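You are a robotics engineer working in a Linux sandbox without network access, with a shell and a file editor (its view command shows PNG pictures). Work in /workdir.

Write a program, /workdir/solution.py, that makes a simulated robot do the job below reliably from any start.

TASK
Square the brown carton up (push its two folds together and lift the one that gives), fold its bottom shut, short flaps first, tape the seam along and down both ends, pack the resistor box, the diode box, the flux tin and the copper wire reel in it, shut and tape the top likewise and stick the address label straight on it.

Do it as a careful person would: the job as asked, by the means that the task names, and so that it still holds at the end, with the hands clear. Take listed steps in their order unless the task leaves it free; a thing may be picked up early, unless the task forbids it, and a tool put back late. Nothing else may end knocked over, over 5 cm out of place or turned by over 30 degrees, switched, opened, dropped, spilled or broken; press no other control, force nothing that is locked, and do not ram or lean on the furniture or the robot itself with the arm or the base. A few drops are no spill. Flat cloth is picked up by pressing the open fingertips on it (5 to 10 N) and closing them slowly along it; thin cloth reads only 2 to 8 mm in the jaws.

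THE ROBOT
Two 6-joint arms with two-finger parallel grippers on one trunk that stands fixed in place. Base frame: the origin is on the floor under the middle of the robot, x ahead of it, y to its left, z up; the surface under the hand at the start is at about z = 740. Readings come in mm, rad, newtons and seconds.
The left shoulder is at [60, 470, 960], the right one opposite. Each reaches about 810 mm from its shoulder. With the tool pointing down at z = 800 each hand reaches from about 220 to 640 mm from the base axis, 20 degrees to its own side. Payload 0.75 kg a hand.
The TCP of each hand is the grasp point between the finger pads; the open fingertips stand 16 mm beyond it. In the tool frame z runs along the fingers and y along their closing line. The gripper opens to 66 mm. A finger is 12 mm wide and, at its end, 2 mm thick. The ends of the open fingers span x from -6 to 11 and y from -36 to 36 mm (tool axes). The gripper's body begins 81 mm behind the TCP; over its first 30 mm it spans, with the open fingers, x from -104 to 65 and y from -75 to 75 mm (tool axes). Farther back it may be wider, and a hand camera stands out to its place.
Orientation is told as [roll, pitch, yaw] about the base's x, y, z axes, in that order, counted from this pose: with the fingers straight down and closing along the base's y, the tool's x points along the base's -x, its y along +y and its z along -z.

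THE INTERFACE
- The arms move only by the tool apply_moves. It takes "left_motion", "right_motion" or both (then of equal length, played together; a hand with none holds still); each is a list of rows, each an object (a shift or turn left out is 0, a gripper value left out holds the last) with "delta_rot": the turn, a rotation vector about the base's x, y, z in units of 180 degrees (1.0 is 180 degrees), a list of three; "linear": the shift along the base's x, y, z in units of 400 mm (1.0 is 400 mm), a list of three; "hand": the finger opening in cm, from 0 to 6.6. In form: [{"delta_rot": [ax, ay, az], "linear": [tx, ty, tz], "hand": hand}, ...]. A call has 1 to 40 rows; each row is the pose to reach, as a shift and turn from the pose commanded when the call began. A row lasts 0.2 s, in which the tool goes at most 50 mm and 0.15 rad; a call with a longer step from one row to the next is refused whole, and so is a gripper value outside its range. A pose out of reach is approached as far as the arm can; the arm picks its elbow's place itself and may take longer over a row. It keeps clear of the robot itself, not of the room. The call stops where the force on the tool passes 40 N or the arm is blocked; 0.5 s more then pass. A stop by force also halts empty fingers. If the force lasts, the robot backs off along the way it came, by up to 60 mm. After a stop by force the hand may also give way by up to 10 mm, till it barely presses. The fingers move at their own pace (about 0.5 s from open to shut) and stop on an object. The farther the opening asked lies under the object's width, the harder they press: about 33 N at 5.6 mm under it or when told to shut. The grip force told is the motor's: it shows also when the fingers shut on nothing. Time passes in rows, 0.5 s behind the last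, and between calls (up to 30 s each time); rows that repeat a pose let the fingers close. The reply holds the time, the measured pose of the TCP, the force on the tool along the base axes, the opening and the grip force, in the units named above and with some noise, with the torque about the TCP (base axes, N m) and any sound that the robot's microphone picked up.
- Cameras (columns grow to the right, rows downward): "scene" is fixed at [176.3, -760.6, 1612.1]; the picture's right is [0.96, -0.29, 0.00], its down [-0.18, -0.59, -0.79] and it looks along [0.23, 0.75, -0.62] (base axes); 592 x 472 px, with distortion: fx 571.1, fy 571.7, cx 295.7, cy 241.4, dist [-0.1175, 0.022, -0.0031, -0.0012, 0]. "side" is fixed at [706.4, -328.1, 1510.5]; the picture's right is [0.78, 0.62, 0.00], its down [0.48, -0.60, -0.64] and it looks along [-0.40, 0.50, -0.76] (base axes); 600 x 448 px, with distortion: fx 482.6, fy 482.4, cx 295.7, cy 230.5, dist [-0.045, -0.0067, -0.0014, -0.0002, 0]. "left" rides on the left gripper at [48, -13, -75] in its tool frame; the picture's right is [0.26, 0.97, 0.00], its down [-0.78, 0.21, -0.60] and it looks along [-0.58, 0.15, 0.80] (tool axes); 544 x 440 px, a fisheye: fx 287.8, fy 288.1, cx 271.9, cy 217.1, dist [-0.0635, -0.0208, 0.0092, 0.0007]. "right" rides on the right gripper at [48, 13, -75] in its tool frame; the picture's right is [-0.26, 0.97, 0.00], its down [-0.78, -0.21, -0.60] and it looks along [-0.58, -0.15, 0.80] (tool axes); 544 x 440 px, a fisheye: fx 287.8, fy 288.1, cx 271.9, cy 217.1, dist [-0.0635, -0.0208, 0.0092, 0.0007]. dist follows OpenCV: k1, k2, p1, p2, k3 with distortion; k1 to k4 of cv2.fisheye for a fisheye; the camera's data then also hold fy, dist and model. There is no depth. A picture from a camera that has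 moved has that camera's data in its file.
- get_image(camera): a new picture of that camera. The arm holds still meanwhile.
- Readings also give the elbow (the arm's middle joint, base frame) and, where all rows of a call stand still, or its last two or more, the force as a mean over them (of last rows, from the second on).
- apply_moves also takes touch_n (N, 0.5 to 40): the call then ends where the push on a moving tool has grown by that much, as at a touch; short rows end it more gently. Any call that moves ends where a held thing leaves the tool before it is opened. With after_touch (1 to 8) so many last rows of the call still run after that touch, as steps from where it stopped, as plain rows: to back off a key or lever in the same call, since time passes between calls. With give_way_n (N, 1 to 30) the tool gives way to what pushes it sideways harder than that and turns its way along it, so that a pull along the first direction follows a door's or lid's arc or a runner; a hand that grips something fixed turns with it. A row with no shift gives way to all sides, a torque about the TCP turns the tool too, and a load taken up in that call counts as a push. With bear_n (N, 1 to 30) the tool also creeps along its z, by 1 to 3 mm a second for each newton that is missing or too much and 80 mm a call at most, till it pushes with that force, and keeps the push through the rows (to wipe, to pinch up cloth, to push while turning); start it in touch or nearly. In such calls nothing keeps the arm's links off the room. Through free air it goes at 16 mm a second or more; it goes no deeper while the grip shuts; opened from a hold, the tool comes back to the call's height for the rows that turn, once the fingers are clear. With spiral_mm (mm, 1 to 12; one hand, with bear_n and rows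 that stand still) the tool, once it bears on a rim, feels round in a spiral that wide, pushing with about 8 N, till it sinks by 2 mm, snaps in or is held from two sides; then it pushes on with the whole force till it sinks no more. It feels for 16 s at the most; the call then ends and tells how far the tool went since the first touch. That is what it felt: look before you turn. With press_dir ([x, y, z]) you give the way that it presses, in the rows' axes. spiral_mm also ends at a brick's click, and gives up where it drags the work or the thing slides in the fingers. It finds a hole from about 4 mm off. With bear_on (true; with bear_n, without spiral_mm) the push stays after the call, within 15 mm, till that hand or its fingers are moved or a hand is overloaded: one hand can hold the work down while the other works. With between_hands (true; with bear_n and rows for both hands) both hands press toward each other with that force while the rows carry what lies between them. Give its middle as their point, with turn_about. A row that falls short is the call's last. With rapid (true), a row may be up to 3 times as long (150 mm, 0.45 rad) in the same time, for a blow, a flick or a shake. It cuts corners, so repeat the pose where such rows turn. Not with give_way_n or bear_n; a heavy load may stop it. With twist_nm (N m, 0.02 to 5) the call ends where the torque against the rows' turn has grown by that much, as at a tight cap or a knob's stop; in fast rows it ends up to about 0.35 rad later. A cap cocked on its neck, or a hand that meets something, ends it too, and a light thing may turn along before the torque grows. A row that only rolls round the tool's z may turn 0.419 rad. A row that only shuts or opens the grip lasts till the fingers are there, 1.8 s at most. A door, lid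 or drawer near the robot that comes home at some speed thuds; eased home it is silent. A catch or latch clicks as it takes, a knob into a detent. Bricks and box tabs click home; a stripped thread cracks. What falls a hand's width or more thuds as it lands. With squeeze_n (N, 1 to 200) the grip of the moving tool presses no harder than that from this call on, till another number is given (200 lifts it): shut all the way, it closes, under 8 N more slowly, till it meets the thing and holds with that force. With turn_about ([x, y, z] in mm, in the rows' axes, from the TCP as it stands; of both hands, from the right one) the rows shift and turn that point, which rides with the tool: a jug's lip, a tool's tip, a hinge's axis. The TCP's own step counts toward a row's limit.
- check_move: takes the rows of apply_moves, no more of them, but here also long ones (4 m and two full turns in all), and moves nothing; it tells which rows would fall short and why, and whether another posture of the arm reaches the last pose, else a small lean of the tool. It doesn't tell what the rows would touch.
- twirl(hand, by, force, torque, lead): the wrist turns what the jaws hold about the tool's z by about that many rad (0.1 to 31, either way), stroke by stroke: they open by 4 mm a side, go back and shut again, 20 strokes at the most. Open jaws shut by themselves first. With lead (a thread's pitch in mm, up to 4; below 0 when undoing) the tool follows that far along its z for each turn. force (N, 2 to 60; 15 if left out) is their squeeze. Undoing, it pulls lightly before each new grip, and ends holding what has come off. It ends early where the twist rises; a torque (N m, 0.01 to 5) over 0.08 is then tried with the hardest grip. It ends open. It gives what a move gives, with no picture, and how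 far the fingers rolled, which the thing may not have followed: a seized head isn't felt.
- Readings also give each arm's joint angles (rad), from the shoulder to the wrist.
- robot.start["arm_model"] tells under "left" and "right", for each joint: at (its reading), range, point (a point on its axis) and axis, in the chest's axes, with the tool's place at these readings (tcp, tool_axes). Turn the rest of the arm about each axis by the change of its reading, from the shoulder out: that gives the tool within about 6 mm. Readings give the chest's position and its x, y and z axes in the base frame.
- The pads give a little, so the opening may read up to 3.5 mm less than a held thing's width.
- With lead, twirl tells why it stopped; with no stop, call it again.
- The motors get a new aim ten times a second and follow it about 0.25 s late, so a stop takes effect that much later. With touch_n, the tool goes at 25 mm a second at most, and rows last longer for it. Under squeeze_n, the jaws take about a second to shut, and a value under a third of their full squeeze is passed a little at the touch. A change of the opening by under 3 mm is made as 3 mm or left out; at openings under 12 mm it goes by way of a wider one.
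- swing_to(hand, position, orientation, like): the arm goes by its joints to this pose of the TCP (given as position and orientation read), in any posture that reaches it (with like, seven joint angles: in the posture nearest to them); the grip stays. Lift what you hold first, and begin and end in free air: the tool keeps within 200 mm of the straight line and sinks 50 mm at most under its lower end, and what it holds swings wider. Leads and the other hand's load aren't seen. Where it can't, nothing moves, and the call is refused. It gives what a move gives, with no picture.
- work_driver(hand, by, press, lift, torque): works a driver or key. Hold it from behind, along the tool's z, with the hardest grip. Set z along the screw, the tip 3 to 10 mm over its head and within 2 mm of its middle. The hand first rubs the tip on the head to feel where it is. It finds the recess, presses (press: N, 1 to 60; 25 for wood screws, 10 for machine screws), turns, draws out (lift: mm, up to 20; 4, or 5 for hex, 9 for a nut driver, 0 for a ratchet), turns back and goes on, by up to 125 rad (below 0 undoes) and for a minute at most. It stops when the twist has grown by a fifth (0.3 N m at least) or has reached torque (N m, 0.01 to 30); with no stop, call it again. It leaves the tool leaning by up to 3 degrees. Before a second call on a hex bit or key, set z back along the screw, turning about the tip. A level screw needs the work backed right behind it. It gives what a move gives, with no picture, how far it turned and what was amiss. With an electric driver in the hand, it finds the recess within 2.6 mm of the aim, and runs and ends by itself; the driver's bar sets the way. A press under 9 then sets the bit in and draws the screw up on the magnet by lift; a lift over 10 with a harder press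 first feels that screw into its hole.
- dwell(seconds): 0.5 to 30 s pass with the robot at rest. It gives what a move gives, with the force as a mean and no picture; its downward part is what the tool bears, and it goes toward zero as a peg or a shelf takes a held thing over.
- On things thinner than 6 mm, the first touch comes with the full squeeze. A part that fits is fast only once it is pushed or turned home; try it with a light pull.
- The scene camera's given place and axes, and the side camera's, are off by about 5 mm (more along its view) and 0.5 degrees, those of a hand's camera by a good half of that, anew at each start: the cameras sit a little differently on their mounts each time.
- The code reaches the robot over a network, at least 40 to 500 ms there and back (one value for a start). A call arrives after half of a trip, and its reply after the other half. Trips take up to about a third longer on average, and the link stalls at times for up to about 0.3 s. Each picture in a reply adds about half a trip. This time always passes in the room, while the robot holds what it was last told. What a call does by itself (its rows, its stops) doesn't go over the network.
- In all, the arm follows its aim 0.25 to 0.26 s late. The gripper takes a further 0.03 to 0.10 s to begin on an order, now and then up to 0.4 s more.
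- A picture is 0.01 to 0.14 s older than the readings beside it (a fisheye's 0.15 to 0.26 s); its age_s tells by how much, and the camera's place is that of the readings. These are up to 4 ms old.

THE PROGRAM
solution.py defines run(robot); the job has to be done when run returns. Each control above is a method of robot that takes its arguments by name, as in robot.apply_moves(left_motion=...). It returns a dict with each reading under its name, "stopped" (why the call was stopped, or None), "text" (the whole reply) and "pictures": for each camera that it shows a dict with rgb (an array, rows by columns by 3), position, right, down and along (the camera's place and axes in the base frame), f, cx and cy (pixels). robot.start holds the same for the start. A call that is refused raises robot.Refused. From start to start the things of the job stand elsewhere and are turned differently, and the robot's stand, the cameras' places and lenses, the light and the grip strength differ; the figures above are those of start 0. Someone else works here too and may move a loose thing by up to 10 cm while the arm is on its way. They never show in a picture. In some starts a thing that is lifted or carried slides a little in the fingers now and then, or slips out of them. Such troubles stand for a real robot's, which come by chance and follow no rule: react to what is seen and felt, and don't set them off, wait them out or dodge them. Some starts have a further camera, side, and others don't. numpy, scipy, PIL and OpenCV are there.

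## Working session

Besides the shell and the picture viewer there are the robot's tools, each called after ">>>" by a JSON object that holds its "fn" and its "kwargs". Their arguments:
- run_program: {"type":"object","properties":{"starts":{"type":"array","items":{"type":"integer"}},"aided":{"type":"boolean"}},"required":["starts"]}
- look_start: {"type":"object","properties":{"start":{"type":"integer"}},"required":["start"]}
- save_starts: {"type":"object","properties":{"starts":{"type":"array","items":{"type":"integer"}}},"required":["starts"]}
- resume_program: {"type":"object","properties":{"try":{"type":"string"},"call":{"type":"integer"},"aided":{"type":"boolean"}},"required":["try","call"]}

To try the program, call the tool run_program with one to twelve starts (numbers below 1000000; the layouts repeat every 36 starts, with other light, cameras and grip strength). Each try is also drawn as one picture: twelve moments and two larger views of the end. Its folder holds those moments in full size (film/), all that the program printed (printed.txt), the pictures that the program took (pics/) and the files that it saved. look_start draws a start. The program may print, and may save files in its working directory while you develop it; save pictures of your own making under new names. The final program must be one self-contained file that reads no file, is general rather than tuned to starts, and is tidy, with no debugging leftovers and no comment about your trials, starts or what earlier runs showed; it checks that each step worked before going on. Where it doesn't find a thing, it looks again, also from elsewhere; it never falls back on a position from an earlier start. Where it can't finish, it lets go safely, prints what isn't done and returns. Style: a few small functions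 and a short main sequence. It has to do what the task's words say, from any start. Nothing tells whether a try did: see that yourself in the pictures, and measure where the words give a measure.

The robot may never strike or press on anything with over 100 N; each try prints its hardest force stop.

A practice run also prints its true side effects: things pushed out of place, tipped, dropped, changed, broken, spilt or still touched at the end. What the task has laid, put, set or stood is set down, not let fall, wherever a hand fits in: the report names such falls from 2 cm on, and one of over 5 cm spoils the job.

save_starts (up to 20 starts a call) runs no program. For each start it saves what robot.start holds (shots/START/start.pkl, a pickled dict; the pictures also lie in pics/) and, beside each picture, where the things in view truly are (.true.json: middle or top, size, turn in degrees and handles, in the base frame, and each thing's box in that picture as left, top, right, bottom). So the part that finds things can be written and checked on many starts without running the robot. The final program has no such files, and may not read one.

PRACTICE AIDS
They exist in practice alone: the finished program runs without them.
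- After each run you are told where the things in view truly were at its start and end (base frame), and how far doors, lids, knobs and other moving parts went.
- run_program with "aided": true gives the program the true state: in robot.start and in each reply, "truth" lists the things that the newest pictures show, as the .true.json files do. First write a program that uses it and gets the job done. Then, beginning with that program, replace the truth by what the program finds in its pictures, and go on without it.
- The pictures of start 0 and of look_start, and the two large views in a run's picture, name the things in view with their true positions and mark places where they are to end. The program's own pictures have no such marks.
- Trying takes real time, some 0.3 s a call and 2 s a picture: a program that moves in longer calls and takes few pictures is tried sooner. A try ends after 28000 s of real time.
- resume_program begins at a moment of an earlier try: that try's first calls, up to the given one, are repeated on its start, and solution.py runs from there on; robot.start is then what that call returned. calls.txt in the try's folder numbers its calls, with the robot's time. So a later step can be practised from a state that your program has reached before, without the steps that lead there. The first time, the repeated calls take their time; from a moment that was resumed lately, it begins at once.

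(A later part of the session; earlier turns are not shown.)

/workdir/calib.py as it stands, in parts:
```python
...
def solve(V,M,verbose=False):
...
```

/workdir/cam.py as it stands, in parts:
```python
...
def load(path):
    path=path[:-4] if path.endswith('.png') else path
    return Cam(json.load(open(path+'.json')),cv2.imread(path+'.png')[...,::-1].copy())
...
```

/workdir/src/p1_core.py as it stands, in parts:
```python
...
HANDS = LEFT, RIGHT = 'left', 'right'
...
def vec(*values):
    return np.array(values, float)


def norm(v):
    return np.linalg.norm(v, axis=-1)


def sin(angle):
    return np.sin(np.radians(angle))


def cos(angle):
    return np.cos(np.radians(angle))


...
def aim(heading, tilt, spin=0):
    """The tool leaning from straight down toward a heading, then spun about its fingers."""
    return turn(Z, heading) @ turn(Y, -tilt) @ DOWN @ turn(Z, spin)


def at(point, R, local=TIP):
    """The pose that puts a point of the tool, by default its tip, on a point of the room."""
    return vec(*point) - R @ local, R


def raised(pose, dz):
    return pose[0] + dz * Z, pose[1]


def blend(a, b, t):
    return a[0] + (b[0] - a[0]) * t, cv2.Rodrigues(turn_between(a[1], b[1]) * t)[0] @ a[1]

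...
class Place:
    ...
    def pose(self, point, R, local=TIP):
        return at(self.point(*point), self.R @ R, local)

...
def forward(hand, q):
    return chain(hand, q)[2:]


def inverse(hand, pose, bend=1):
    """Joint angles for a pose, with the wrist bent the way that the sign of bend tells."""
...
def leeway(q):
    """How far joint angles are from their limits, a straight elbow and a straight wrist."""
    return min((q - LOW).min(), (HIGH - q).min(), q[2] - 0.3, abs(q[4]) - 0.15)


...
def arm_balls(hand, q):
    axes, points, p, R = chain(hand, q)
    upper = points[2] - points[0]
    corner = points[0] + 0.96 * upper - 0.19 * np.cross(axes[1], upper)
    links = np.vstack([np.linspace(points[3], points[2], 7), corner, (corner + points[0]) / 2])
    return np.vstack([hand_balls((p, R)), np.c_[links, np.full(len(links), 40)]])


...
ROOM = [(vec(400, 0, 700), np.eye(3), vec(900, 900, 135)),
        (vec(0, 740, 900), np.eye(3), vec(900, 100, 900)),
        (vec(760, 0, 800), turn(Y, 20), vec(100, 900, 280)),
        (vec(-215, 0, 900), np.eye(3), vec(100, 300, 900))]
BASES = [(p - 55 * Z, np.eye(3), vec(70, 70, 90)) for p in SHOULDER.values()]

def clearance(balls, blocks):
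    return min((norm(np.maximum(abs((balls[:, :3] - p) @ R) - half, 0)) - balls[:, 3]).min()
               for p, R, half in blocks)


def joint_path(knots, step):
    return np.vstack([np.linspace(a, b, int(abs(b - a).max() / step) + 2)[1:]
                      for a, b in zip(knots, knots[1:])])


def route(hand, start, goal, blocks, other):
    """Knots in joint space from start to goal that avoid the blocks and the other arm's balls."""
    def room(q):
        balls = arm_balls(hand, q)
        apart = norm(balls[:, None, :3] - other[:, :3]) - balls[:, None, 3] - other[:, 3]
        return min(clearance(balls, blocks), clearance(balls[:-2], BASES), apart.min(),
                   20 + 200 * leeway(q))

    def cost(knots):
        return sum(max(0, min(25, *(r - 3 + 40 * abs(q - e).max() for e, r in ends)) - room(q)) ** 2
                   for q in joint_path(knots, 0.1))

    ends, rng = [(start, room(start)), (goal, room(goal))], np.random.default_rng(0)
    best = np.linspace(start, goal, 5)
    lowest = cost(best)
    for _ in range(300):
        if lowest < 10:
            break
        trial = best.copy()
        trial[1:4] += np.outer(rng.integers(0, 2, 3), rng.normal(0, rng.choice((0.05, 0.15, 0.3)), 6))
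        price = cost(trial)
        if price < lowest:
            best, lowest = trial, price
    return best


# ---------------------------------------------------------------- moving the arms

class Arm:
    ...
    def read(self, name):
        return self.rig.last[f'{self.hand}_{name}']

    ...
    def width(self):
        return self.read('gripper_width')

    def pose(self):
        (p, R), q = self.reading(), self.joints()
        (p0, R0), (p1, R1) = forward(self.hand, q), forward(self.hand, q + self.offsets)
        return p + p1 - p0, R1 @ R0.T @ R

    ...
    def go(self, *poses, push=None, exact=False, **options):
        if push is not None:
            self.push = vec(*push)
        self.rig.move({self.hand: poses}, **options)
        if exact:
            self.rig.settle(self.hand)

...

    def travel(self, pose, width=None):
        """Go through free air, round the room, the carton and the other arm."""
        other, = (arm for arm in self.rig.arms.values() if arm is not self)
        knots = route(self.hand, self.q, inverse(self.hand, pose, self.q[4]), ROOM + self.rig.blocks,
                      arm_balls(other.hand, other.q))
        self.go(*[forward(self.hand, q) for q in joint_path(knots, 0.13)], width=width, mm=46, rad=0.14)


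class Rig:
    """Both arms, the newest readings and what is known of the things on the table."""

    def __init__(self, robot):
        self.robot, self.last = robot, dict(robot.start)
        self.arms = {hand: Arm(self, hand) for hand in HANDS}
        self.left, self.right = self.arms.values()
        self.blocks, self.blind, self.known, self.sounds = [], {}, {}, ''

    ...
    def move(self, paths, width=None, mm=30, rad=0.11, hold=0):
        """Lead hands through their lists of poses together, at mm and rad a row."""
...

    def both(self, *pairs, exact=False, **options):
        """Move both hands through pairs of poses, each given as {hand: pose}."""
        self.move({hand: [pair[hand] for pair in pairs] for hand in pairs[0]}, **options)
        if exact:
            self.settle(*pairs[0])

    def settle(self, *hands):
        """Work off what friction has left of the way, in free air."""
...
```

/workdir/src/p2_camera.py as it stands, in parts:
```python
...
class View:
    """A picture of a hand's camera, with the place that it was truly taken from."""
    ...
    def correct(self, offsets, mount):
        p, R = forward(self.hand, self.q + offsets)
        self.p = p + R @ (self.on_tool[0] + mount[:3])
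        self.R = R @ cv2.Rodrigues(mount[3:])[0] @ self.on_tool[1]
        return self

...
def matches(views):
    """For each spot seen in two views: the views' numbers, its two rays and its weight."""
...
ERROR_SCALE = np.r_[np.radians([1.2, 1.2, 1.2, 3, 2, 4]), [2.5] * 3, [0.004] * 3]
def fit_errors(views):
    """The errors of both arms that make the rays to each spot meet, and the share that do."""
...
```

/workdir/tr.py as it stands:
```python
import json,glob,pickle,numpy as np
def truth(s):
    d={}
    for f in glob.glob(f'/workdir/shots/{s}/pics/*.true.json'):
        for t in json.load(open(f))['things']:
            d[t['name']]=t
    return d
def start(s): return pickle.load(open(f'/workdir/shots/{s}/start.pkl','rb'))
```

>>> {"fn": "run_program", "kwargs": {"starts": [13,25,6,24,15,1], "aided": true}}

```text
start 13: the program ran to its end; ended at 235 s after 125 calls; force stops 0; side effects: none; picture: runs/084_start13/film.png
truly, at the start (base frame, mm): resistor box middle [296.0, 14.0, 755.0], turned 74.0 degrees; brown carton inside top [395.0, 345.0, 818.0], turned -90.0 degrees; diode box middle [450.0, 29.0, 754.0], turned 63.0 degrees; flux tin middle [406.0, -80.0, 753.0], turned -90.0 degrees; copper wire reel middle [320.0, -96.0, 756.0], turned -90.0 degrees; address label middle [545.0, -25.0, 815.0], turned -90.0 degrees; brown carton left bottom flap middle [355.0, 380.0, 748.0], turned to 0.0 degrees (shut 90.0, open 0.0); brown carton front bottom flap middle [351.0, 345.0, 742.0], turned to 0.0 degrees (shut 90.0, open 0.0); brown carton left wall middle [440.0, 380.0, 748.0], turned to 2.0 degrees (shut 90.0, open 0.0); brown carton back bottom flap middle [351.0, 195.0, 751.0], turned to 0.0 degrees (shut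 90.0, open 0.0); brown carton right bottom flap middle [355.0, 160.0, 744.0], turned to -0.0 degrees (shut 90.0, open 0.0); red tape gun middle [443.0, 550.0, 769.0], turned 0.0 degrees; brown carton left top flap middle [525.0, 380.0, 748.0], turned to 0.0 degrees (shut 90.0, open 0.0); black banana plug middle [329.0, -191.0, 746.0], turned 90.0 degrees; brown carton front top flap middle [529.0, 345.0, 742.0], turned to 0.0 degrees (shut 90.0, open 0.0); brown carton back wall middle [440.0, 195.0, 751.0], turned to 178.0 degrees (shut 90.0, open 0.0)
truly, at the end (base frame, mm): resistor box middle [296.0, 14.0, 755.0], turned 74.0 degrees; brown carton inside top [395.0, 345.0, 818.0], turned -90.0 degrees; diode box middle [450.0, 29.0, 754.0], turned 63.0 degrees; flux tin middle [406.0, -80.0, 753.0], turned -90.0 degrees; copper wire reel middle [320.0, -96.0, 756.0], turned -90.0 degrees; address label middle [545.0, -25.0, 815.0], turned -90.0 degrees; green banana plug middle [298.0, -224.0, 746.0], turned 90.0 degrees; red banana plug middle [360.0, -226.0, 746.0], turned 90.0 degrees; black banana plug middle [329.0, -191.0, 746.0], turned 90.0 degrees; yellow banana plug middle [422.0, -222.0, 746.0], turned 90.0 degrees; blue banana plug middle [391.0, -188.0, 746.0], turned 90.0 degrees; brown carton left bottom flap middle [355.0, 380.0, 748.0], turned to 0.0 degrees (shut 90.0, open 0.0); brown carton front bottom flap middle [351.0, 345.0, 742.0], turned to 0.0 degrees (shut 90.0, open 0.0); red tape gun middle [443.0, 550.0, 769.0], turned 0.0 degrees; brown carton left wall middle [440.0, 380.0, 748.0], turned to 2.0 degrees (shut 90.0, open 0.0); wiring chart middle [688.0, -390.0, 894.0], turned -90.0 degrees
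truly, parts that move: brown carton left bottom flap turns from 90 (shut) to 0 (open) degrees: 0 at the start, 0 to 0 on the way, 0 at the end; brown carton front bottom flap turns from 90 (shut) to 0 (open) degrees: 0 at the start, 0 to 0 on the way, 0 at the end; brown carton left wall turns from 90 (shut) to 0 (open) degrees: 2 at the start, 2 to 2 on the way, 2 at the end; brown carton back bottom flap turns from 90 (shut) to 0 (open) degrees: 0 at the start, 0 to 0 on the way, 0 at the end; brown carton right bottom flap turns from 90 (shut) to 0 (open) degrees: -0 at the start, -0 to -0 on the way, -0 at the end; brown carton left top flap turns from 90 (shut) to 0 (open) degrees: 0 at the start, 0 to 0 on the way, 0 at the end; brown carton front top flap turns from 90 (shut) to 0 (open) degrees: 0 at the start, 0 to 0 on the way, 0 at the end; brown carton back wall turns from 90 (shut) to 0 (open) degrees: 178 at the start, 178 to 178 on the way, 178 at the end
[[ 1.95  0.61 -0.08 -3.97 -1.84  2.07]
 [ 0.36  0.51  0.38 -2.62  0.4  -4.76]] [[-2.4  0.  -3.8]
 [-0.6 -0.3  0.1]] 0.43943460368581144 17.050870656967163 234.9

start 25: the program ran to its end; ended at 236 s after 125 calls; force stops 0; side effects: none; picture: runs/084_start25/film.png
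truly, at the start (base frame, mm): resistor box middle [315.0, 19.0, 755.0], turned -76.0 degrees; brown carton inside top [373.0, 317.0, 818.0], turned -59.0 degrees; diode box middle [421.0, 21.0, 754.0], turned 30.0 degrees; flux tin middle [412.0, -70.0, 753.0], turned -144.0 degrees; copper wire reel middle [297.0, -85.0, 756.0], turned 110.0 degrees; address label middle [561.0, 2.0, 815.0], turned -98.0 degrees; brown carton left wall middle [393.0, 371.0, 748.0], turned to 2.0 degrees (shut 90.0, open 0.0); brown carton left top flap middle [465.0, 415.0, 748.0], turned to 0.0 degrees (shut 90.0, open 0.0); red tape gun middle [462.0, 549.0, 769.0], turned -3.0 degrees; brown carton left bottom flap middle [320.0, 326.0, 748.0], turned to 0.0 degrees (shut 90.0, open 0.0); brown carton front top flap middle [487.0, 387.0, 742.0], turned to 0.0 degrees (shut 90.0, open 0.0); brown carton back bottom flap middle [413.0, 166.0, 751.0], turned to 0.0 degrees (shut 90.0, open 0.0); brown carton right bottom flap middle [435.0, 138.0, 744.0], turned to -0.0 degrees (shut 90.0, open 0.0); black banana plug middle [329.0, -192.0, 746.0], turned 90.0 degrees; brown carton front bottom flap middle [335.0, 294.0, 742.0], turned to 0.0 degrees (shut 90.0, open 0.0); blue banana plug middle [391.0, -189.0, 746.0], turned 90.0 degrees
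truly, at the end (base frame, mm): brown carton middle [411.0, 341.0, 742.0], turned -59.0 degrees; resistor box middle [315.0, 19.0, 755.0], turned -76.0 degrees; brown carton inside top [373.0, 317.0, 818.0], turned -59.0 degrees; diode box middle [421.0, 21.0, 754.0], turned 30.0 degrees; flux tin middle [412.0, -70.0, 753.0], turned -144.0 degrees; copper wire reel middle [297.0, -85.0, 756.0], turned 110.0 degrees; address label middle [561.0, 2.0, 815.0], turned -98.0 degrees; green banana plug middle [298.0, -225.0, 746.0], turned 90.0 degrees; red banana plug middle [360.0, -227.0, 746.0], turned 90.0 degrees; black banana plug middle [329.0, -192.0, 746.0], turned 90.0 degrees; yellow banana plug middle [422.0, -223.0, 746.0], turned 90.0 degrees; blue banana plug middle [391.0, -189.0, 746.0], turned 90.0 degrees; brown carton left bottom flap middle [320.0, 326.0, 748.0], turned to 0.0 degrees (shut 90.0, open 0.0); brown carton left wall middle [393.0, 371.0, 748.0], turned to 2.0 degrees (shut 90.0, open 0.0); red tape gun middle [462.0, 549.0, 769.0], turned -3.0 degrees; brown carton front bottom flap middle [335.0, 294.0, 742.0], turned to 0.0 degrees (shut 90.0, open 0.0)
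truly, parts that move: brown carton left wall turns from 90 (shut) to 0 (open) degrees: 2 at the start, 2 to 2 on the way, 2 at the end; brown carton left top flap turns from 90 (shut) to 0 (open) degrees: 0 at the start, 0 to 0 on the way, 0 at the end; brown carton left bottom flap turns from 90 (shut) to 0 (open) degrees: 0 at the start, 0 to 0 on the way, 0 at the end; brown carton front top flap turns from 90 (shut) to 0 (open) degrees: 0 at the start, 0 to 0 on the way, 0 at the end; brown carton back bottom flap turns from 90 (shut) to 0 (open) degrees: 0 at the start, 0 to 0 on the way, 0 at the end; brown carton right bottom flap turns from 90 (shut) to 0 (open) degrees: -0 at the start, -0 to -0 on the way, -0 at the end; brown carton front bottom flap turns from 90 (shut) to 0 (open) degrees: 0 at the start, 0 to 0 on the way, 0 at the end; brown carton back wall turns from 90 (shut) to 0 (open) degrees: 178 at the start, 178 to 178 on the way, 178 at the end
[[ 0.35 -0.16  0.14 -1.26  0.88  2.46]
 [ 1.35 -0.07 -0.49 -3.1   1.3  -1.31]] [[ 5.3 -0.1 -3.4]
 [ 2.8  0.6 -3.2]] 0.41913205786280916 20.32650399208069 235.4

start 6: the program ran to its end; ended at 221 s after 125 calls; force stops 0; side effects: none; picture: runs/084_start6/film.png
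truly, at the start (base frame, mm): resistor box middle [318.0, 26.0, 755.0], turned 92.0 degrees; brown carton inside top [477.0, 347.0, 818.0], turned -119.0 degrees; diode box middle [444.0, 30.0, 754.0], turned -112.0 degrees; flux tin middle [475.0, -75.0, 753.0], turned 89.0 degrees; copper wire reel middle [330.0, -96.0, 756.0], turned -98.0 degrees; address label middle [556.0, 4.0, 815.0], turned -93.0 degrees; brown carton left bottom flap middle [459.0, 397.0, 748.0], turned to 0.0 degrees (shut 90.0, open 0.0); brown carton front bottom flap middle [439.0, 368.0, 742.0], turned to 0.0 degrees (shut 90.0, open 0.0); brown carton left wall middle [533.0, 356.0, 748.0], turned to 2.0 degrees (shut 90.0, open 0.0); brown carton back bottom flap middle [366.0, 237.0, 751.0], turned to 0.0 degrees (shut 90.0, open 0.0); red tape gun middle [429.0, 548.0, 769.0], turned 4.0 degrees; brown carton back wall middle [444.0, 194.0, 751.0], turned to 178.0 degrees (shut 90.0, open 0.0); brown carton left top flap middle [608.0, 314.0, 748.0], turned to 0.0 degrees (shut 90.0, open 0.0); brown carton right bottom flap middle [352.0, 205.0, 744.0], turned to -0.0 degrees (shut 90.0, open 0.0); brown carton front top flap middle [594.0, 282.0, 742.0], turned to 0.0 degrees (shut 90.0, open 0.0); brown carton right wall middle [426.0, 163.0, 744.0], turned to 2.0 degrees (shut 90.0, open 0.0)
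truly, at the end (base frame, mm): resistor box middle [318.0, 26.0, 755.0], turned 92.0 degrees; brown carton inside top [477.0, 347.0, 818.0], turned -119.0 degrees; diode box middle [444.0, 30.0, 754.0], turned -112.0 degrees; flux tin middle [475.0, -75.0, 753.0], turned 89.0 degrees; copper wire reel middle [330.0, -96.0, 756.0], turned -98.0 degrees; address label middle [556.0, 4.0, 815.0], turned -93.0 degrees; green banana plug middle [298.0, -225.0, 746.0], turned 90.0 degrees; red banana plug middle [360.0, -227.0, 746.0], turned 90.0 degrees; black banana plug middle [329.0, -192.0, 746.0], turned 90.0 degrees; yellow banana plug middle [422.0, -223.0, 746.0], turned 90.0 degrees; blue banana plug middle [391.0, -189.0, 746.0], turned 90.0 degrees; red tape gun middle [429.0, 548.0, 769.0], turned 4.0 degrees; wiring chart middle [687.0, -390.0, 894.0], turned -90.0 degrees; brown carton left bottom flap middle [459.0, 397.0, 748.0], turned to 0.0 degrees (shut 90.0, open 0.0); brown carton front bottom flap middle [439.0, 368.0, 742.0], turned to 0.0 degrees (shut 90.0, open 0.0); brown carton back bottom flap middle [366.0, 237.0, 751.0], turned to 0.0 degrees (shut 90.0, open 0.0)
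truly, parts that move: brown carton left bottom flap turns from 90 (shut) to 0 (open) degrees: 0 at the start, 0 to 0 on the way, 0 at the end; brown carton front bottom flap turns from 90 (shut) to 0 (open) degrees: 0 at the start, 0 to 0 on the way, 0 at the end; brown carton left wall turns from 90 (shut) to 0 (open) degrees: 2 at the start, 2 to 2 on the way, 2 at the end; brown carton back bottom flap turns from 90 (shut) to 0 (open) degrees: 0 at the start, 0 to 0 on the way, 0 at the end; brown carton back wall turns from 90 (shut) to 0 (open) degrees: 178 at the start, 178 to 178 on the way, 178 at the end; brown carton left top flap turns from 90 (shut) to 0 (open) degrees: 0 at the start, 0 to 0 on the way, 0 at the end; brown carton right bottom flap turns from 90 (shut) to 0 (open) degrees: -0 at the start, -0 to -0 on the way, -0 at the end; brown carton front top flap turns from 90 (shut) to 0 (open) degrees: 0 at the start, 0 to 0 on the way, 0 at the end
[[ 0.43  0.59  0.04  0.52 -0.56  6.69]
 [ 0.39  0.42  0.72 -2.95  1.13  3.28]] [[ 0.4  0.8  1.1]
 [ 3.9  1.4 -3.2]] 0.5142041478910688 13.40785527229309 221.0

start 24: the program ran to its end; ended at 225 s after 125 calls; force stops 0; side effects: none; picture: runs/084_start24/film.png
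truly, at the start (base frame, mm): resistor box middle [359.0, 74.0, 755.0], turned -103.0 degrees; brown carton inside top [445.0, 395.0, 818.0], turned -90.0 degrees; diode box middle [467.0, 33.0, 754.0], turned -85.0 degrees; flux tin middle [447.0, -55.0, 753.0], turned 159.0 degrees; copper wire reel middle [333.0, -67.0, 756.0], turned -12.0 degrees; address label middle [558.0, 74.0, 815.0], turned -93.0 degrees; brown carton left bottom flap middle [405.0, 430.0, 748.0], turned to 0.0 degrees (shut 90.0, open 0.0); brown carton front bottom flap middle [401.0, 395.0, 742.0], turned to 0.0 degrees (shut 90.0, open 0.0); brown carton left wall middle [490.0, 430.0, 748.0], turned to 2.0 degrees (shut 90.0, open 0.0); brown carton back bottom flap middle [401.0, 245.0, 751.0], turned to 0.0 degrees (shut 90.0, open 0.0); brown carton right bottom flap middle [405.0, 210.0, 744.0], turned to -0.0 degrees (shut 90.0, open 0.0); brown carton back wall middle [490.0, 245.0, 751.0], turned to 178.0 degrees (shut 90.0, open 0.0); brown carton left top flap middle [575.0, 430.0, 748.0], turned to 0.0 degrees (shut 90.0, open 0.0); brown carton right wall middle [490.0, 210.0, 744.0], turned to 2.0 degrees (shut 90.0, open 0.0); brown carton front top flap middle [579.0, 395.0, 742.0], turned to 0.0 degrees (shut 90.0, open 0.0); red tape gun middle [491.0, 591.0, 769.0], turned 1.0 degrees
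truly, at the end (base frame, mm): resistor box middle [359.0, 74.0, 755.0], turned -103.0 degrees; brown carton inside top [445.0, 395.0, 818.0], turned -90.0 degrees; diode box middle [467.0, 33.0, 754.0], turned -85.0 degrees; flux tin middle [447.0, -55.0, 753.0], turned 159.0 degrees; copper wire reel middle [333.0, -67.0, 756.0], turned -12.0 degrees; address label middle [558.0, 74.0, 815.0], turned -93.0 degrees; green banana plug middle [348.0, -175.0, 746.0], turned 90.0 degrees; red banana plug middle [410.0, -177.0, 746.0], turned 90.0 degrees; black banana plug middle [379.0, -142.0, 746.0], turned 90.0 degrees; yellow banana plug middle [472.0, -173.0, 746.0], turned 90.0 degrees; blue banana plug middle [441.0, -139.0, 746.0], turned 90.0 degrees; brown carton left bottom flap middle [405.0, 430.0, 748.0], turned to 0.0 degrees (shut 90.0, open 0.0); brown carton front bottom flap middle [401.0, 395.0, 742.0], turned to 0.0 degrees (shut 90.0, open 0.0); brown carton left wall middle [490.0, 430.0, 748.0], turned to 2.0 degrees (shut 90.0, open 0.0); brown carton back bottom flap middle [401.0, 245.0, 751.0], turned to 0.0 degrees (shut 90.0, open 0.0); red tape gun middle [491.0, 591.0, 769.0], turned 1.0 degrees
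truly, parts that move: brown carton left bottom flap turns from 90 (shut) to 0 (open) degrees: 0 at the start, 0 to 0 on the way, 0 at the end; brown carton front bottom flap turns from 90 (shut) to 0 (open) degrees: 0 at the start, 0 to 0 on the way, 0 at the end; brown carton left wall turns from 90 (shut) to 0 (open) degrees: 2 at the start, 2 to 2 on the way, 2 at the end; brown carton back bottom flap turns from 90 (shut) to 0 (open) degrees: 0 at the start, 0 to 0 on the way, 0 at the end; brown carton right bottom flap turns from 90 (shut) to 0 (open) degrees: -0 at the start, -0 to -0 on the way, -0 at the end; brown carton back wall turns from 90 (shut) to 0 (open) degrees: 178 at the start, 178 to 178 on the way, 178 at the end; brown carton left top flap turns from 90 (shut) to 0 (open) degrees: 0 at the start, 0 to 0 on the way, 0 at the end; brown carton right wall turns from 90 (shut) to 0 (open) degrees: 2 at the start, 2 to 2 on the way, 2 at the end
[[ 0.52  0.3  -0.12 -3.65  2.36  0.52]
 [ 1.18 -0.02  0.19 -0.92 -2.    2.85]] [[ 1.7  1.7 -1. ]
 [-1.7 -1.5  5. ]] 0.452866630523177 21.404717206954956 225.3

start 15: the program ran to its end; ended at 262 s after 125 calls; force stops 0; side effects: none; picture: runs/084_start15/film.png
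truly, at the start (base frame, mm): resistor box middle [300.0, -3.0, 755.0], turned 63.0 degrees; brown carton inside top [414.0, 323.0, 818.0], turned -98.0 degrees; diode box middle [398.0, -7.0, 754.0], turned -88.0 degrees; flux tin middle [393.0, -95.0, 753.0], turned 74.0 degrees; copper wire reel middle [286.0, -109.0, 756.0], turned -88.0 degrees; address label middle [504.0, -41.0, 815.0], turned -86.0 degrees; brown carton right bottom flap middle [347.0, 146.0, 744.0], turned to -0.0 degrees (shut 90.0, open 0.0); black banana plug middle [279.0, -192.0, 746.0], turned 90.0 degrees; brown carton back bottom flap middle [349.0, 181.0, 751.0], turned to 0.0 degrees (shut 90.0, open 0.0); blue banana plug middle [341.0, -189.0, 746.0], turned 90.0 degrees; brown carton right wall middle [431.0, 133.0, 744.0], turned to 2.0 degrees (shut 90.0, open 0.0); label feeder middle [530.0, -39.0, 777.0], turned -86.0 degrees; brown carton back wall middle [437.0, 168.0, 751.0], turned to 178.0 degrees (shut 90.0, open 0.0); brown carton left bottom flap middle [380.0, 364.0, 748.0], turned to 0.0 degrees (shut 90.0, open 0.0); red banana plug middle [310.0, -227.0, 746.0], turned 90.0 degrees; green banana plug middle [248.0, -225.0, 746.0], turned 90.0 degrees
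truly, at the end (base frame, mm): resistor box middle [300.0, -3.0, 755.0], turned 63.0 degrees; brown carton inside top [414.0, 323.0, 818.0], turned -98.0 degrees; diode box middle [398.0, -7.0, 754.0], turned -88.0 degrees; flux tin middle [393.0, -95.0, 753.0], turned 74.0 degrees; copper wire reel middle [286.0, -109.0, 756.0], turned -88.0 degrees; address label middle [504.0, -41.0, 815.0], turned -86.0 degrees; red banana plug middle [310.0, -227.0, 746.0], turned 90.0 degrees; green banana plug middle [248.0, -225.0, 746.0], turned 90.0 degrees; yellow banana plug middle [372.0, -223.0, 746.0], turned 90.0 degrees; black banana plug middle [279.0, -192.0, 746.0], turned 90.0 degrees; blue banana plug middle [341.0, -189.0, 746.0], turned 90.0 degrees; wiring chart middle [637.0, -390.0, 894.0], turned -90.0 degrees; brown carton left bottom flap middle [380.0, 364.0, 748.0], turned to 0.0 degrees (shut 90.0, open 0.0); red tape gun middle [437.0, 544.0, 769.0], turned -1.0 degrees; brown carton front bottom flap middle [371.0, 330.0, 742.0], turned to 0.0 degrees (shut 90.0, open 0.0); brown carton left wall middle [464.0, 351.0, 748.0], turned to 2.0 degrees (shut 90.0, open 0.0)
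truly, parts that move: brown carton right bottom flap turns from 90 (shut) to 0 (open) degrees: -0 at the start, -0 to -0 on the way, -0 at the end; brown carton back bottom flap turns from 90 (shut) to 0 (open) degrees: 0 at the start, 0 to 0 on the way, 0 at the end; brown carton right wall turns from 90 (shut) to 0 (open) degrees: 2 at the start, 2 to 2 on the way, 2 at the end; brown carton back wall turns from 90 (shut) to 0 (open) degrees: 178 at the start, 178 to 178 on the way, 178 at the end; brown carton left bottom flap turns from 90 (shut) to 0 (open) degrees: 0 at the start, 0 to 0 on the way, 0 at the end; brown carton front bottom flap turns from 90 (shut) to 0 (open) degrees: 0 at the start, 0 to 0 on the way, 0 at the end; brown carton left wall turns from 90 (shut) to 0 (open) degrees: 2 at the start, 2 to 2 on the way, 2 at the end; brown carton left top flap turns from 90 (shut) to 0 (open) degrees: 0 at the start, 0 to 0 on the way, 0 at the end
[[-0.58 -0.01  0.35  1.54 -1.21 -3.34]
 [ 0.92  0.33 -0.15 -2.66 -0.88 -3.88]] [[-0.7 -1.1 -1.5]
 [-0.8 -0.3 -1.3]] 0.5228079988812754 11.036952018737793 261.7

start 1: the program ran to its end; ended at 268 s after 125 calls; force stops 0; side effects: none; picture: runs/084_start1/film.png
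truly, at the start (base frame, mm): resistor box middle [595.0, 183.0, 755.0], turned -86.0 degrees; brown carton inside top [376.0, 333.0, 818.0], turned -88.0 degrees; diode box middle [393.0, -93.0, 754.0], turned -174.0 degrees; flux tin middle [307.0, 23.0, 753.0], turned -7.0 degrees; copper wire reel middle [471.0, 22.0, 756.0], turned -63.0 degrees; address label middle [575.0, -29.0, 815.0], turned -92.0 degrees; brown carton left bottom flap middle [335.0, 367.0, 748.0], turned to 0.0 degrees (shut 90.0, open 0.0); brown carton front bottom flap middle [332.0, 332.0, 742.0], turned to 0.0 degrees (shut 90.0, open 0.0); brown carton left wall middle [420.0, 370.0, 748.0], turned to 2.0 degrees (shut 90.0, open 0.0); wiring chart middle [687.0, -390.0, 894.0], turned -90.0 degrees; brown carton left top flap middle [505.0, 372.0, 748.0], turned to 0.0 degrees (shut 90.0, open 0.0); brown carton front top flap middle [510.0, 337.0, 742.0], turned to 0.0 degrees (shut 90.0, open 0.0); brown carton back bottom flap middle [336.0, 182.0, 751.0], turned to 0.0 degrees (shut 90.0, open 0.0); brown carton back wall middle [425.0, 185.0, 751.0], turned to 178.0 degrees (shut 90.0, open 0.0); red tape gun middle [498.0, 543.0, 769.0], turned -2.0 degrees; brown carton right bottom flap middle [341.0, 147.0, 744.0], turned to -0.0 degrees (shut 90.0, open 0.0)
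truly, at the end (base frame, mm): brown carton middle [421.0, 334.0, 742.0], turned -88.0 degrees; resistor box middle [595.0, 183.0, 755.0], turned -86.0 degrees; brown carton inside top [376.0, 333.0, 818.0], turned -88.0 degrees; diode box middle [393.0, -93.0, 754.0], turned -174.0 degrees; flux tin middle [307.0, 23.0, 753.0], turned -7.0 degrees; copper wire reel middle [471.0, 22.0, 756.0], turned -63.0 degrees; address label middle [575.0, -29.0, 815.0], turned -92.0 degrees; green banana plug middle [298.0, -225.0, 746.0], turned 90.0 degrees; red banana plug middle [360.0, -227.0, 746.0], turned 90.0 degrees; black banana plug middle [329.0, -192.0, 746.0], turned 90.0 degrees; yellow banana plug middle [422.0, -223.0, 746.0], turned 90.0 degrees; blue banana plug middle [391.0, -189.0, 746.0], turned 90.0 degrees; brown carton left bottom flap middle [335.0, 367.0, 748.0], turned to 0.0 degrees (shut 90.0, open 0.0); brown carton front bottom flap middle [332.0, 332.0, 742.0], turned to 0.0 degrees (shut 90.0, open 0.0); brown carton left wall middle [420.0, 370.0, 748.0], turned to 2.0 degrees (shut 90.0, open 0.0); wiring chart middle [687.0, -390.0, 894.0], turned -90.0 degrees
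truly, parts that move: brown carton left bottom flap turns from 90 (shut) to 0 (open) degrees: 0 at the start, 0 to 0 on the way, 0 at the end; brown carton front bottom flap turns from 90 (shut) to 0 (open) degrees: 0 at the start, 0 to 0 on the way, 0 at the end; brown carton left wall turns from 90 (shut) to 0 (open) degrees: 2 at the start, 2 to 2 on the way, 2 at the end; brown carton left top flap turns from 90 (shut) to 0 (open) degrees: 0 at the start, 0 to 0 on the way, 0 at the end; brown carton front top flap turns from 90 (shut) to 0 (open) degrees: 0 at the start, 0 to 0 on the way, 0 at the end; brown carton back bottom flap turns from 90 (shut) to 0 (open) degrees: 0 at the start, 0 to 0 on the way, 0 at the end; brown carton back wall turns from 90 (shut) to 0 (open) degrees: 178 at the start, 178 to 178 on the way, 178 at the end; brown carton right bottom flap turns from 90 (shut) to 0 (open) degrees: -0 at the start, -0 to -0 on the way, -0 at the end
[[ 0.11  0.16  0.03  0.06 -1.74  1.54]
 [-0.4   0.03 -0.25  1.07 -0.61  4.83]] [[ 0.4  2.7 -2. ]
 [ 1.3 -0.5  2.7]] 0.5070245158401433 14.462037563323975 267.4
```

```bash
cd /workdir; ls -lt --time-style=full-iso runs | head -8
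```

```text
total 364
drwxr-xr-x 4 agent agent 4096 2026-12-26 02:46:00.959625703 +0000 084_start15
drwxr-xr-x 4 agent agent 4096 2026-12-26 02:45:53.035625368 +0000 084_start6
drwxr-xr-x 4 agent agent 4096 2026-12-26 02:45:50.135625246 +0000 084_start1
drwxr-xr-x 4 agent agent 4096 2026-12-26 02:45:44.855625023 +0000 084_start24
drwxr-xr-x 4 agent agent 4096 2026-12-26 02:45:44.263624998 +0000 084_start25
drwxr-xr-x 4 agent agent 4096 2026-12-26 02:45:40.615624845 +0000 084_start13
drwxr-xr-x 4 agent agent 4096 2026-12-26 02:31:29.363588940 +0000 083_start13
```

```bash
cd /workdir && cat > t8.py <<'EOF'
exec(open('src/p1_core.py').read()+open('src/p2_camera.py').read())
import pickle,time
np.set_printoptions(precision=1,suppress=True,linewidth=170)
TEST={LEFT:[([400,300,760],aim(0,0)),([370,535,770],aim(0,0)),([380,100,850],aim(-50,30)),([380,280,880],aim(-90,90)),([330,-60,770],aim(-60,20)),([290,330,900],aim(0,90,90))],RIGHT:[([365,80,760],aim(85,30,90)),([330,-60,760],aim(0,0)),([380,190,850],aim(60,48)),([400,120,900],aim(90,90))]}
def tips(x):
    E=x.reshape(2,12)*ERROR_SCALE
    return np.array([forward(h,inverse(h,(vec(*p),R))+E[k,:6])[0] for k,h in enumerate(HANDS) for p,R in TEST[h]]).ravel()
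T=np.transpose([tips(1e-3*e)-tips(0*e) for e in np.eye(24)])/1e-3
D=[]
for s in (13,25,6,24,15,1):
    data=pickle.load(open(f'runs/084_start{s}/cal.pkl','rb')); views=[View(*d[:3]) for d in data]; t=time.time()
    M=matches(views); t1=time.time()-t; m0=matches; matches=lambda v:M; E,sh=fit_errors(views); matches=m0; i,j,ri,rj,wt=M
    def misses(x):
        errors=dict(zip(HANDS,x.reshape(2,12)*ERROR_SCALE))
        for view in views: view.correct(*np.split(errors[view.hand],2))
        p,R=np.array([v.p for v in views]),np.array([v.R for v in views])
        a,b,base=np.einsum('nij,nj->ni',R[i],ri),np.einsum('nij,nj->ni',R[j],rj),p[j]-p[i]; ac=np.cross(base,a)
        return (ac*b).sum(1)/np.hypot(norm(ac),norm(np.cross(base,b)))
    x=(E/ERROR_SCALE).ravel(); r=misses(x); J=np.transpose([misses(x+1e-3*e)-r for e in np.eye(24)])/1e-3; w=wt*(.002/(.002**2+r**2))**2
    H=np.zeros((40,40,24,24))
    for a in range(40):
        for b in range(a+1,40):
            k=(i==a)&(j==b); H[a,b]=J[k].T@(J[k]*w[k,None])/(1+k.sum()/15)
    D.append((s,views,x,H,M)); print(s,len(i),t1,np.median(abs(r[abs(r)<.006]))*288)
pickle.dump([(s,x,H,M) for s,v,x,H,M in D],open('cal6.pkl','wb'))
def cost(S):
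    S=np.array(sorted(S)); return np.mean([np.trace(T@np.linalg.solve(H[np.ix_(S,S)].sum((0,1))+np.eye(24),T.T))/10 for _,_,_,H,_ in D])**.5
S=set(range(40)); keep={0,20,21}
while len(S)>16:
    k=min(S-keep,key=lambda k:cost(S-{k})); S.remove(k)
    if len(S) in(30,24,20,16):
        print(len(S),round(cost(S),2),sorted(S))
        for s,views,x,H,M in D:
            E,sh=fit_errors([views[k] for k in sorted(S)]); print('  ',s,norm((tips((E/ERROR_SCALE).ravel())-tips(x)).reshape(-1,3)),round(sh,2))
print(cost(range(40)))
EOF
python3 t8.py
```

```text
13 33534 6.511160135269165 0.34484479707154836
25 32145 7.081465005874634 0.3330407372019041
6 35729 6.7909674644470215 0.29952258101113216
24 29512 8.271606683731079 0.33097856921822555
15 35755 6.608396291732788 0.24083286794260142
1 35732 5.600767374038696 0.2795927171261654
30 0.39 [0, 2, 3, 5, 6, 7, 8, 9, 10, 12, 14, 17, 18, 20, 21, 22, 23, 24, 25, 26, 27, 28, 29, 32, 33, 34, 35, 36, 38, 39]
   13 [0.3 0.2 0.3 0.2 0.4 0.1 0.4 0.4 0.5 0.4] 0.5
   25 [0.2 0.1 0.2 0.1 0.2 0.1 0.2 0.1 0.1 0.2] 0.47
   6 [0.3 0.2 0.3 0.3 0.4 0.2 0.1 0.2 0.2 0.1] 0.57
   24 [0.4 0.3 0.5 0.4 0.6 0.3 0.5 0.4 0.6 0.5] 0.5
   15 [0.1 0.1 0.1 0.1 0.2 0.1 0.  0.  0.  0. ] 0.58
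   1 [0.3 0.2 0.3 0.2 0.4 0.2 0.1 0.1 0.1 0.1] 0.56
24 0.49 [0, 2, 3, 6, 8, 9, 10, 12, 14, 18, 20, 21, 22, 23, 24, 25, 26, 27, 28, 32, 33, 35, 36, 39]
   13 [0.3 0.2 0.3 0.2 0.4 0.1 0.6 0.7 0.6 0.7] 0.51
   25 [0.4 0.3 0.5 0.4 0.6 0.2 0.7 0.8 0.7 0.8] 0.47
   6 [0.4 0.3 0.5 0.4 0.6 0.3 0.3 0.4 0.3 0.1] 0.58
   24 [0.5 0.5 0.5 0.2 0.6 0.4 1.  0.8 1.2 0.9] 0.5
   15 [0.  0.  0.1 0.1 0.1 0.1 0.1 0.1 0.1 0.1] 0.59
   1 [0.4 0.4 0.5 0.4 0.7 0.3 0.7 0.7 0.6 0.8] 0.56
20 0.6 [0, 2, 3, 6, 8, 9, 10, 14, 18, 20, 21, 22, 23, 25, 26, 27, 32, 33, 35, 39]
   13 [0.7 0.6 0.8 0.7 1.  0.7 0.7 0.7 0.8 0.6] 0.52
   25 [0.5 0.4 0.6 0.5 0.7 0.5 0.4 0.4 0.3 0.4] 0.48
   6 [0.6 0.5 0.7 0.6 0.9 0.4 0.4 0.4 0.6 0.4] 0.59
   24 [0.4 0.4 0.5 0.3 0.5 0.5 1.1 0.9 1.3 1. ] 0.49
   15 [0.  0.  0.  0.1 0.  0.  0.1 0.1 0.1 0.1] 0.59
   1 [0.5 0.4 0.6 0.4 0.7 0.5 0.3 0.4 0.3 0.3] 0.56
16 0.77 [0, 3, 6, 8, 9, 10, 14, 20, 21, 22, 23, 25, 27, 32, 35, 39]
   13 [1.  0.9 1.2 0.8 1.6 0.9 0.6 0.7 0.6 0.5] 0.58
   25 [0.5 0.5 0.7 0.5 0.8 0.6 0.9 0.9 0.8 0.9] 0.51
   6 [0.5 0.4 0.6 0.5 0.7 0.4 0.5 0.4 0.7 0.1] 0.61
   24 [0.6 0.6 0.7 0.4 0.8 0.7 1.6 1.3 1.8 1.6] 0.52
   15 [0.1 0.1 0.2 0.1 0.2 0.1 0.1 0.1 0.1 0.1] 0.64
   1 [0.7 0.7 0.9 0.5 1.  0.9 0.6 0.7 0.6 0.8] 0.6
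0.32555858381370667
```

```bash
cd /workdir
cat > t9.py <<'EOF'
exec(open('src/p1_core.py').read())
from tr import *
G={'resistor box':(84,50,30),'diode box':(66,44,28),'flux tin':(51,51,26),'copper wire reel':(52,52,32)}
for s in range(36):
    T=truth(s); o='%2d gun%d '%(s,T['red tape gun']['centre'][1])
    for n,(a,b,h) in G.items():
        t=T[n]; p=vec(*t['centre']); yaw=t['yaw']; ym=p[1]+((abs(a*sin(yaw))+abs(b*cos(yaw)))/2 if a>b else a/2)
        m=max(leeway(inverse(LEFT,at(p,aim(az,tl)))) for az in ((yaw,yaw+180) if a>b else range(-180,180,15)) for tl in (0,10,20,30,40))
        o+=' %s(%d,%d)%s%s'%(n[0],p[0],p[1],'^%d'%ym if ym>35 else '','!' if m<.1 else '')
    l=T['address label']; print(o,'L',l['centre'][:2],l['yaw'])
EOF
python3 t9.py
```

```text
 0 gun548  r(322,143)^185 d(362,37)^74 f(406,-71) c(324,-79) L [490.0, -16.0] -94.0
 1 gun543  r(595,183)^226 d(393,-93)! f(307,23)^48 c(471,22)^48 L [575.0, -29.0] -92.0
 2 gun549  r(321,31)^72 d(442,46)^84 f(444,-86) c(354,-105) L [545.0, -37.0] -79.0Traceback (most recent call last):
  File "/workdir/t9.py", line 5, in <module>
    T=truth(s); o='%2d gun%d '%(s,T['red tape gun']['centre'][1])
                                  ~^^^^^^^^^^^^^^^^
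KeyError: 'red tape gun'
```

```bash
cd /workdir && sed -i "s/T\['red tape gun'\]\['centre'\]\[1\]/T.get('red tape gun',{'centre':[0,0]})['centre'][1]/; s/t=T\[n\]; p/t=T.get(n,{'centre':[300,0,755],'yaw':90}); p/" t9.py && python3 t9.py
```

```text
 0 gun548  r(322,143)^185 d(362,37)^74 f(406,-71) c(324,-79) L [490.0, -16.0] -94.0
 1 gun543  r(595,183)^226 d(393,-93)! f(307,23)^48 c(471,22)^48 L [575.0, -29.0] -92.0
 2 gun549  r(321,31)^72 d(442,46)^84 f(444,-86) c(354,-105) L [545.0, -37.0] -79.0
 3 gun0  r(330,1)^43 d(479,17)^55 f(473,-76) c(341,-102) L [584.0, -27.0] -84.0
 4 gun0  r(323,25)^72 d(432,20)^46 f(405,-77) c(312,-112) L [579.0, -29.0] -86.0
 5 gun554  r(307,37)^85 d(459,19)^45 f(458,-86) c(367,-68) L [551.0, -7.0] -94.0
 6 gun548  r(318,26)^68 d(444,30)^68 f(475,-75) c(330,-96) L [556.0, 4.0] -93.0
 7 gun539  r(333,11)^59 d(483,-2)^37! f(413,-103) c(315,-110) L [585.0, -26.0] -112.0
 8 gun0  r(318,65)^101 d(423,25)^54 f(453,-61) c(332,-50) L [565.0, -47.0] -84.0
 9 gun552  r(339,12)^59 d(473,32)^67 f(453,-99) c(326,-87) L [573.0, -23.0] -108.0
10 gun537  r(327,11)^46 d(430,-3) f(439,-119) c(298,-91) L [556.0, -50.0] -118.0
11 gun0  r(330,131)^160 d(440,62)^101 f(408,-56) c(310,-6) L [550.0, 47.0] -80.0
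12 gun600  r(322,54)^97 d(410,62)^96 f(455,-38) c(320,-46) L [545.0, 25.0] -90.0
13 gun550  r(296,14)^61 d(450,29)^68 f(406,-80) c(320,-96) L [545.0, -25.0] -90.0
14 gun0  r(314,34)^74 d(443,73)^108 f(428,-26) c(306,-54) L [555.0, 65.0] -79.0
15 gun0  r(300,-3)^45 d(398,-7) f(393,-95) c(286,-109) L [504.0, -41.0] -86.0
16 gun0  r(337,94)^142 d(450,80)^119 f(446,-62) c(327,-61) L [561.0, -16.0] -116.0
17 gun555  r(407,38)^82 d(493,31)^66! f(467,-61) c(352,-98) L [610.0, -43.0] -72.0
18 gun0  r(325,7)^54 d(444,5) f(417,-90) c(336,-118) L [542.0, -64.0] -73.0
19 gun0  r(322,28)^59 d(447,18)^56! f(478,-73) c(348,-57) L [589.0, -52.0] -71.0
20 gun549  r(341,6)^50 d(430,-1) f(426,-81) c(338,-101) L [549.0, 13.0] -102.0
21 gun541  r(304,41)^87 d(466,-55) f(580,101)^126 c(313,-118) L [560.0, -25.0] -110.0
22 gun0  r(287,18)^64 d(409,29)^68 f(416,-98) c(320,-96) L [545.0, -25.0] -90.0
23 gun557  r(306,105)^153 d(409,62)^101 f(431,-81) c(317,-64) L [538.0, -31.0] -120.0
24 gun591  r(359,74)^120 d(467,33)^67 f(447,-55) c(333,-67) L [558.0, 74.0] -93.0
25 gun549  r(315,19)^65 d(421,21)^56 f(412,-70) c(297,-85) L [561.0, 2.0] -98.0
26 gun0  r(296,47)^95 d(401,43)^65 f(446,-40) c(353,-50) L [530.0, -24.0] -89.0
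27 gun543  r(334,86)^133 d(425,27)^66 f(442,-86) c(322,-113) L [555.0, -63.0] -88.0
28 gun0  r(319,-6)^39 d(448,5)^42 f(433,-108) c(314,-115) L [549.0, -23.0] -100.0
29 gun603  r(361,56)^99 d(473,37)^63 f(427,-40) c(340,-59) L [586.0, 70.0] -88.0
30 gun553  r(329,52)^100 d(458,30)^68! f(467,-88) c(306,-117) L [569.0, -45.0] -95.0
31 gun0  r(322,62)^110 d(412,45)^78 f(540,206)^231 c(398,-35) L [521.0, 40.0] -92.0
32 gun600  r(368,70)^97 d(467,77)^116 f(430,-46) c(313,-57) L [575.0, 7.0] -104.0
33 gun548  r(318,-4)^38 d(455,51)^90 f(536,-93)! c(317,-107) L [565.0, 20.0] -91.0
34 gun0  r(321,0)^48 d(425,29)^68 f(459,-107) c(382,-101) L [565.0, -12.0] -90.0
35 gun0  r(300,16)^64 d(432,-15) f(415,-111) c(317,-85) L [550.0, 10.0] -85.0
```

```bash
cd /workdir/src && python3 - <<'EOF'
s=open('p1_core.py').read()
a=s.index('def route('); b=s.index('# ---------------------------------------------------------------- moving the arms')
s=s[:a]+'''def route(room, start, goal):
    """Knots in joint space from start to goal, bent where room(q) tells of too little clearance."""
    def cost(knots):
        return sum(max(0, min(25, *(r - 3 + 40 * abs(q - e).max() for e, r in ends)) - room(q)) ** 2
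                   for q in joint_path(knots, 0.1))

    ends, rng = [(start, room(start)), (goal, room(goal))], np.random.default_rng(0)
    best = np.linspace(start, goal, 5)
    lowest = cost(best)
    for _ in range(300):
        if lowest < 10:
            break
        trial = best.copy()
        trial[1:4] += np.outer(rng.integers(0, 2, 3), rng.normal(0, rng.choice((0.05, 0.15, 0.3)), 6))
        price = cost(trial)
        if price < lowest:
            best, lowest = trial, price
    return best


'''+s[b:]
a=s.index('    def travel('); b=s.index('class Rig:')
s=s[:a]+'''    def room(self, q):
        """The clearance at joint angles q from the room, the carton, the other arm and the limits."""
        other, = (arm_balls(arm.hand, arm.q) for arm in self.rig.arms.values() if arm is not self)
        balls = arm_balls(self.hand, q)
        apart = norm(balls[:, None, :3] - other[:, :3]) - balls[:, None, 3] - other[:, 3]
        return min(clearance(balls, ROOM + self.rig.blocks), clearance(balls[:-2], BASES), apart.min(),
                   15 + 200 * leeway(q))

    def travel(self, pose, width=None):
        """Go through free air."""
        self.push = np.zeros(3)
        goal = inverse(self.hand, pose, self.q[4])
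        if abs(goal - self.q).max() > 0.001 or width and abs(width - self.width()) > 3:
            path = joint_path(route(self.room, self.q, goal), 0.13)
            self.go(*[forward(self.hand, q) for q in path], width=width, mm=46, rad=0.14)


'''+s[b:]
s=s.replace('''    def both(self, *pairs, exact=False, **options):
        """Move both hands through pairs of poses, each given as {hand: pose}."""
        self.move({hand: [pair[hand] for pair in pairs] for hand in pairs[0]}, **options)
        if exact:
            self.settle(*pairs[0])
''','''    def go(self, *stations, exact=False, **options):
        """Move one hand or both through stations, each given as {hand: pose}."""
        self.move({hand: [station[hand] for station in stations] for hand in stations[0]}, **options)
        if exact:
            self.settle(*stations[0])

    def travel(self, station, width=None):
        """Bring the hands of a station to their poses, and any other hand to its rest."""
        for hand in sorted(HANDS, key=station.__contains__):
            self.arms[hand].travel(station.get(hand, REST[hand]), width if hand in station else None)
''')
s=s.replace('''BASES = [''','''REST = {LEFT: at((330, 430, 1080), aim(-30, 15)), RIGHT: at((300, -170, 1020), aim(50, 30))}
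BASES = [''')
s=s.replace('''def raised(pose, dz):
    return pose[0] + dz * Z, pose[1]
''','''def raised(pose, dz):
    """A pose, or each pose of a station, moved up."""
    if isinstance(pose, dict):
        return {hand: raised(one, dz) for hand, one in pose.items()}
    return pose[0] + dz * Z, pose[1]
''')
open('p1_core.py','w').write(s)
EOF
cat >> p2_camera.py <<'EOF'


# Tool poses (x, y, z, heading, tilt, spin) that show the table in many postures of each arm.
CALIBRATION = {
EOF
cd /workdir && python3 - <<'EOF'
src=open('src/x1.py').read(); V=eval(src.split('\n')[0][6:])
R=[V['right'][k] for k in (0,2,3,6,8,9,10,14,18)]; L=[V['left'][k] for k in (0,1,2,3,5,6,7,12,13,15,19)]
def fmt(name,P):
    rows=[', '.join(map(str,P[i:i+3])) for i in range(0,len(P),3)]
    return '    %s: ['%name+(',\n'+' '*(7+len(name))).join(rows)+']'
open('src/p2_camera.py','a').write(fmt('RIGHT',R)+',\n'+fmt('LEFT',L)+'}\n')
EOF
tail -12 src/p2_camera.py
```

```text
    return x.reshape(2, 12) * ERROR_SCALE, (abs(misses(x)[0]) < 0.003).mean()


# Tool poses (x, y, z, heading, tilt, spin) that show the table in many postures of each arm.
CALIBRATION = {
    RIGHT: [(300, -60, 1020, 20, 5, 0), (440, -60, 900, 0, -10, -15), (260, 100, 910, 0, 30, -70),
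            (380, -30, 970, 40, 50, -90), (460, -120, 1030, 105, 65, 105), (250, 150, 920, 85, 50, 65),
            (320, -160, 980, 65, 70, 105), (280, 40, 920, 0, 70, 110), (280, -180, 910, 25, 50, 20)],
    LEFT: [(330, 420, 1050, 0, 0, 0), (330, 220, 1050, -20, 5, 0), (520, 430, 990, -130, 35, -105),
           (460, 40, 910, -80, 25, 55), (250, 50, 910, 10, 50, -95), (390, 160, 910, -25, 55, -100),
           (320, 40, 1040, 35, 55, 100), (410, 250, 920, -45, 55, 100), (330, 440, 1010, -50, 55, 100),
           (260, 110, 940, -75, 40, -35), (280, 460, 1130, -15, 45, 110)]}
```

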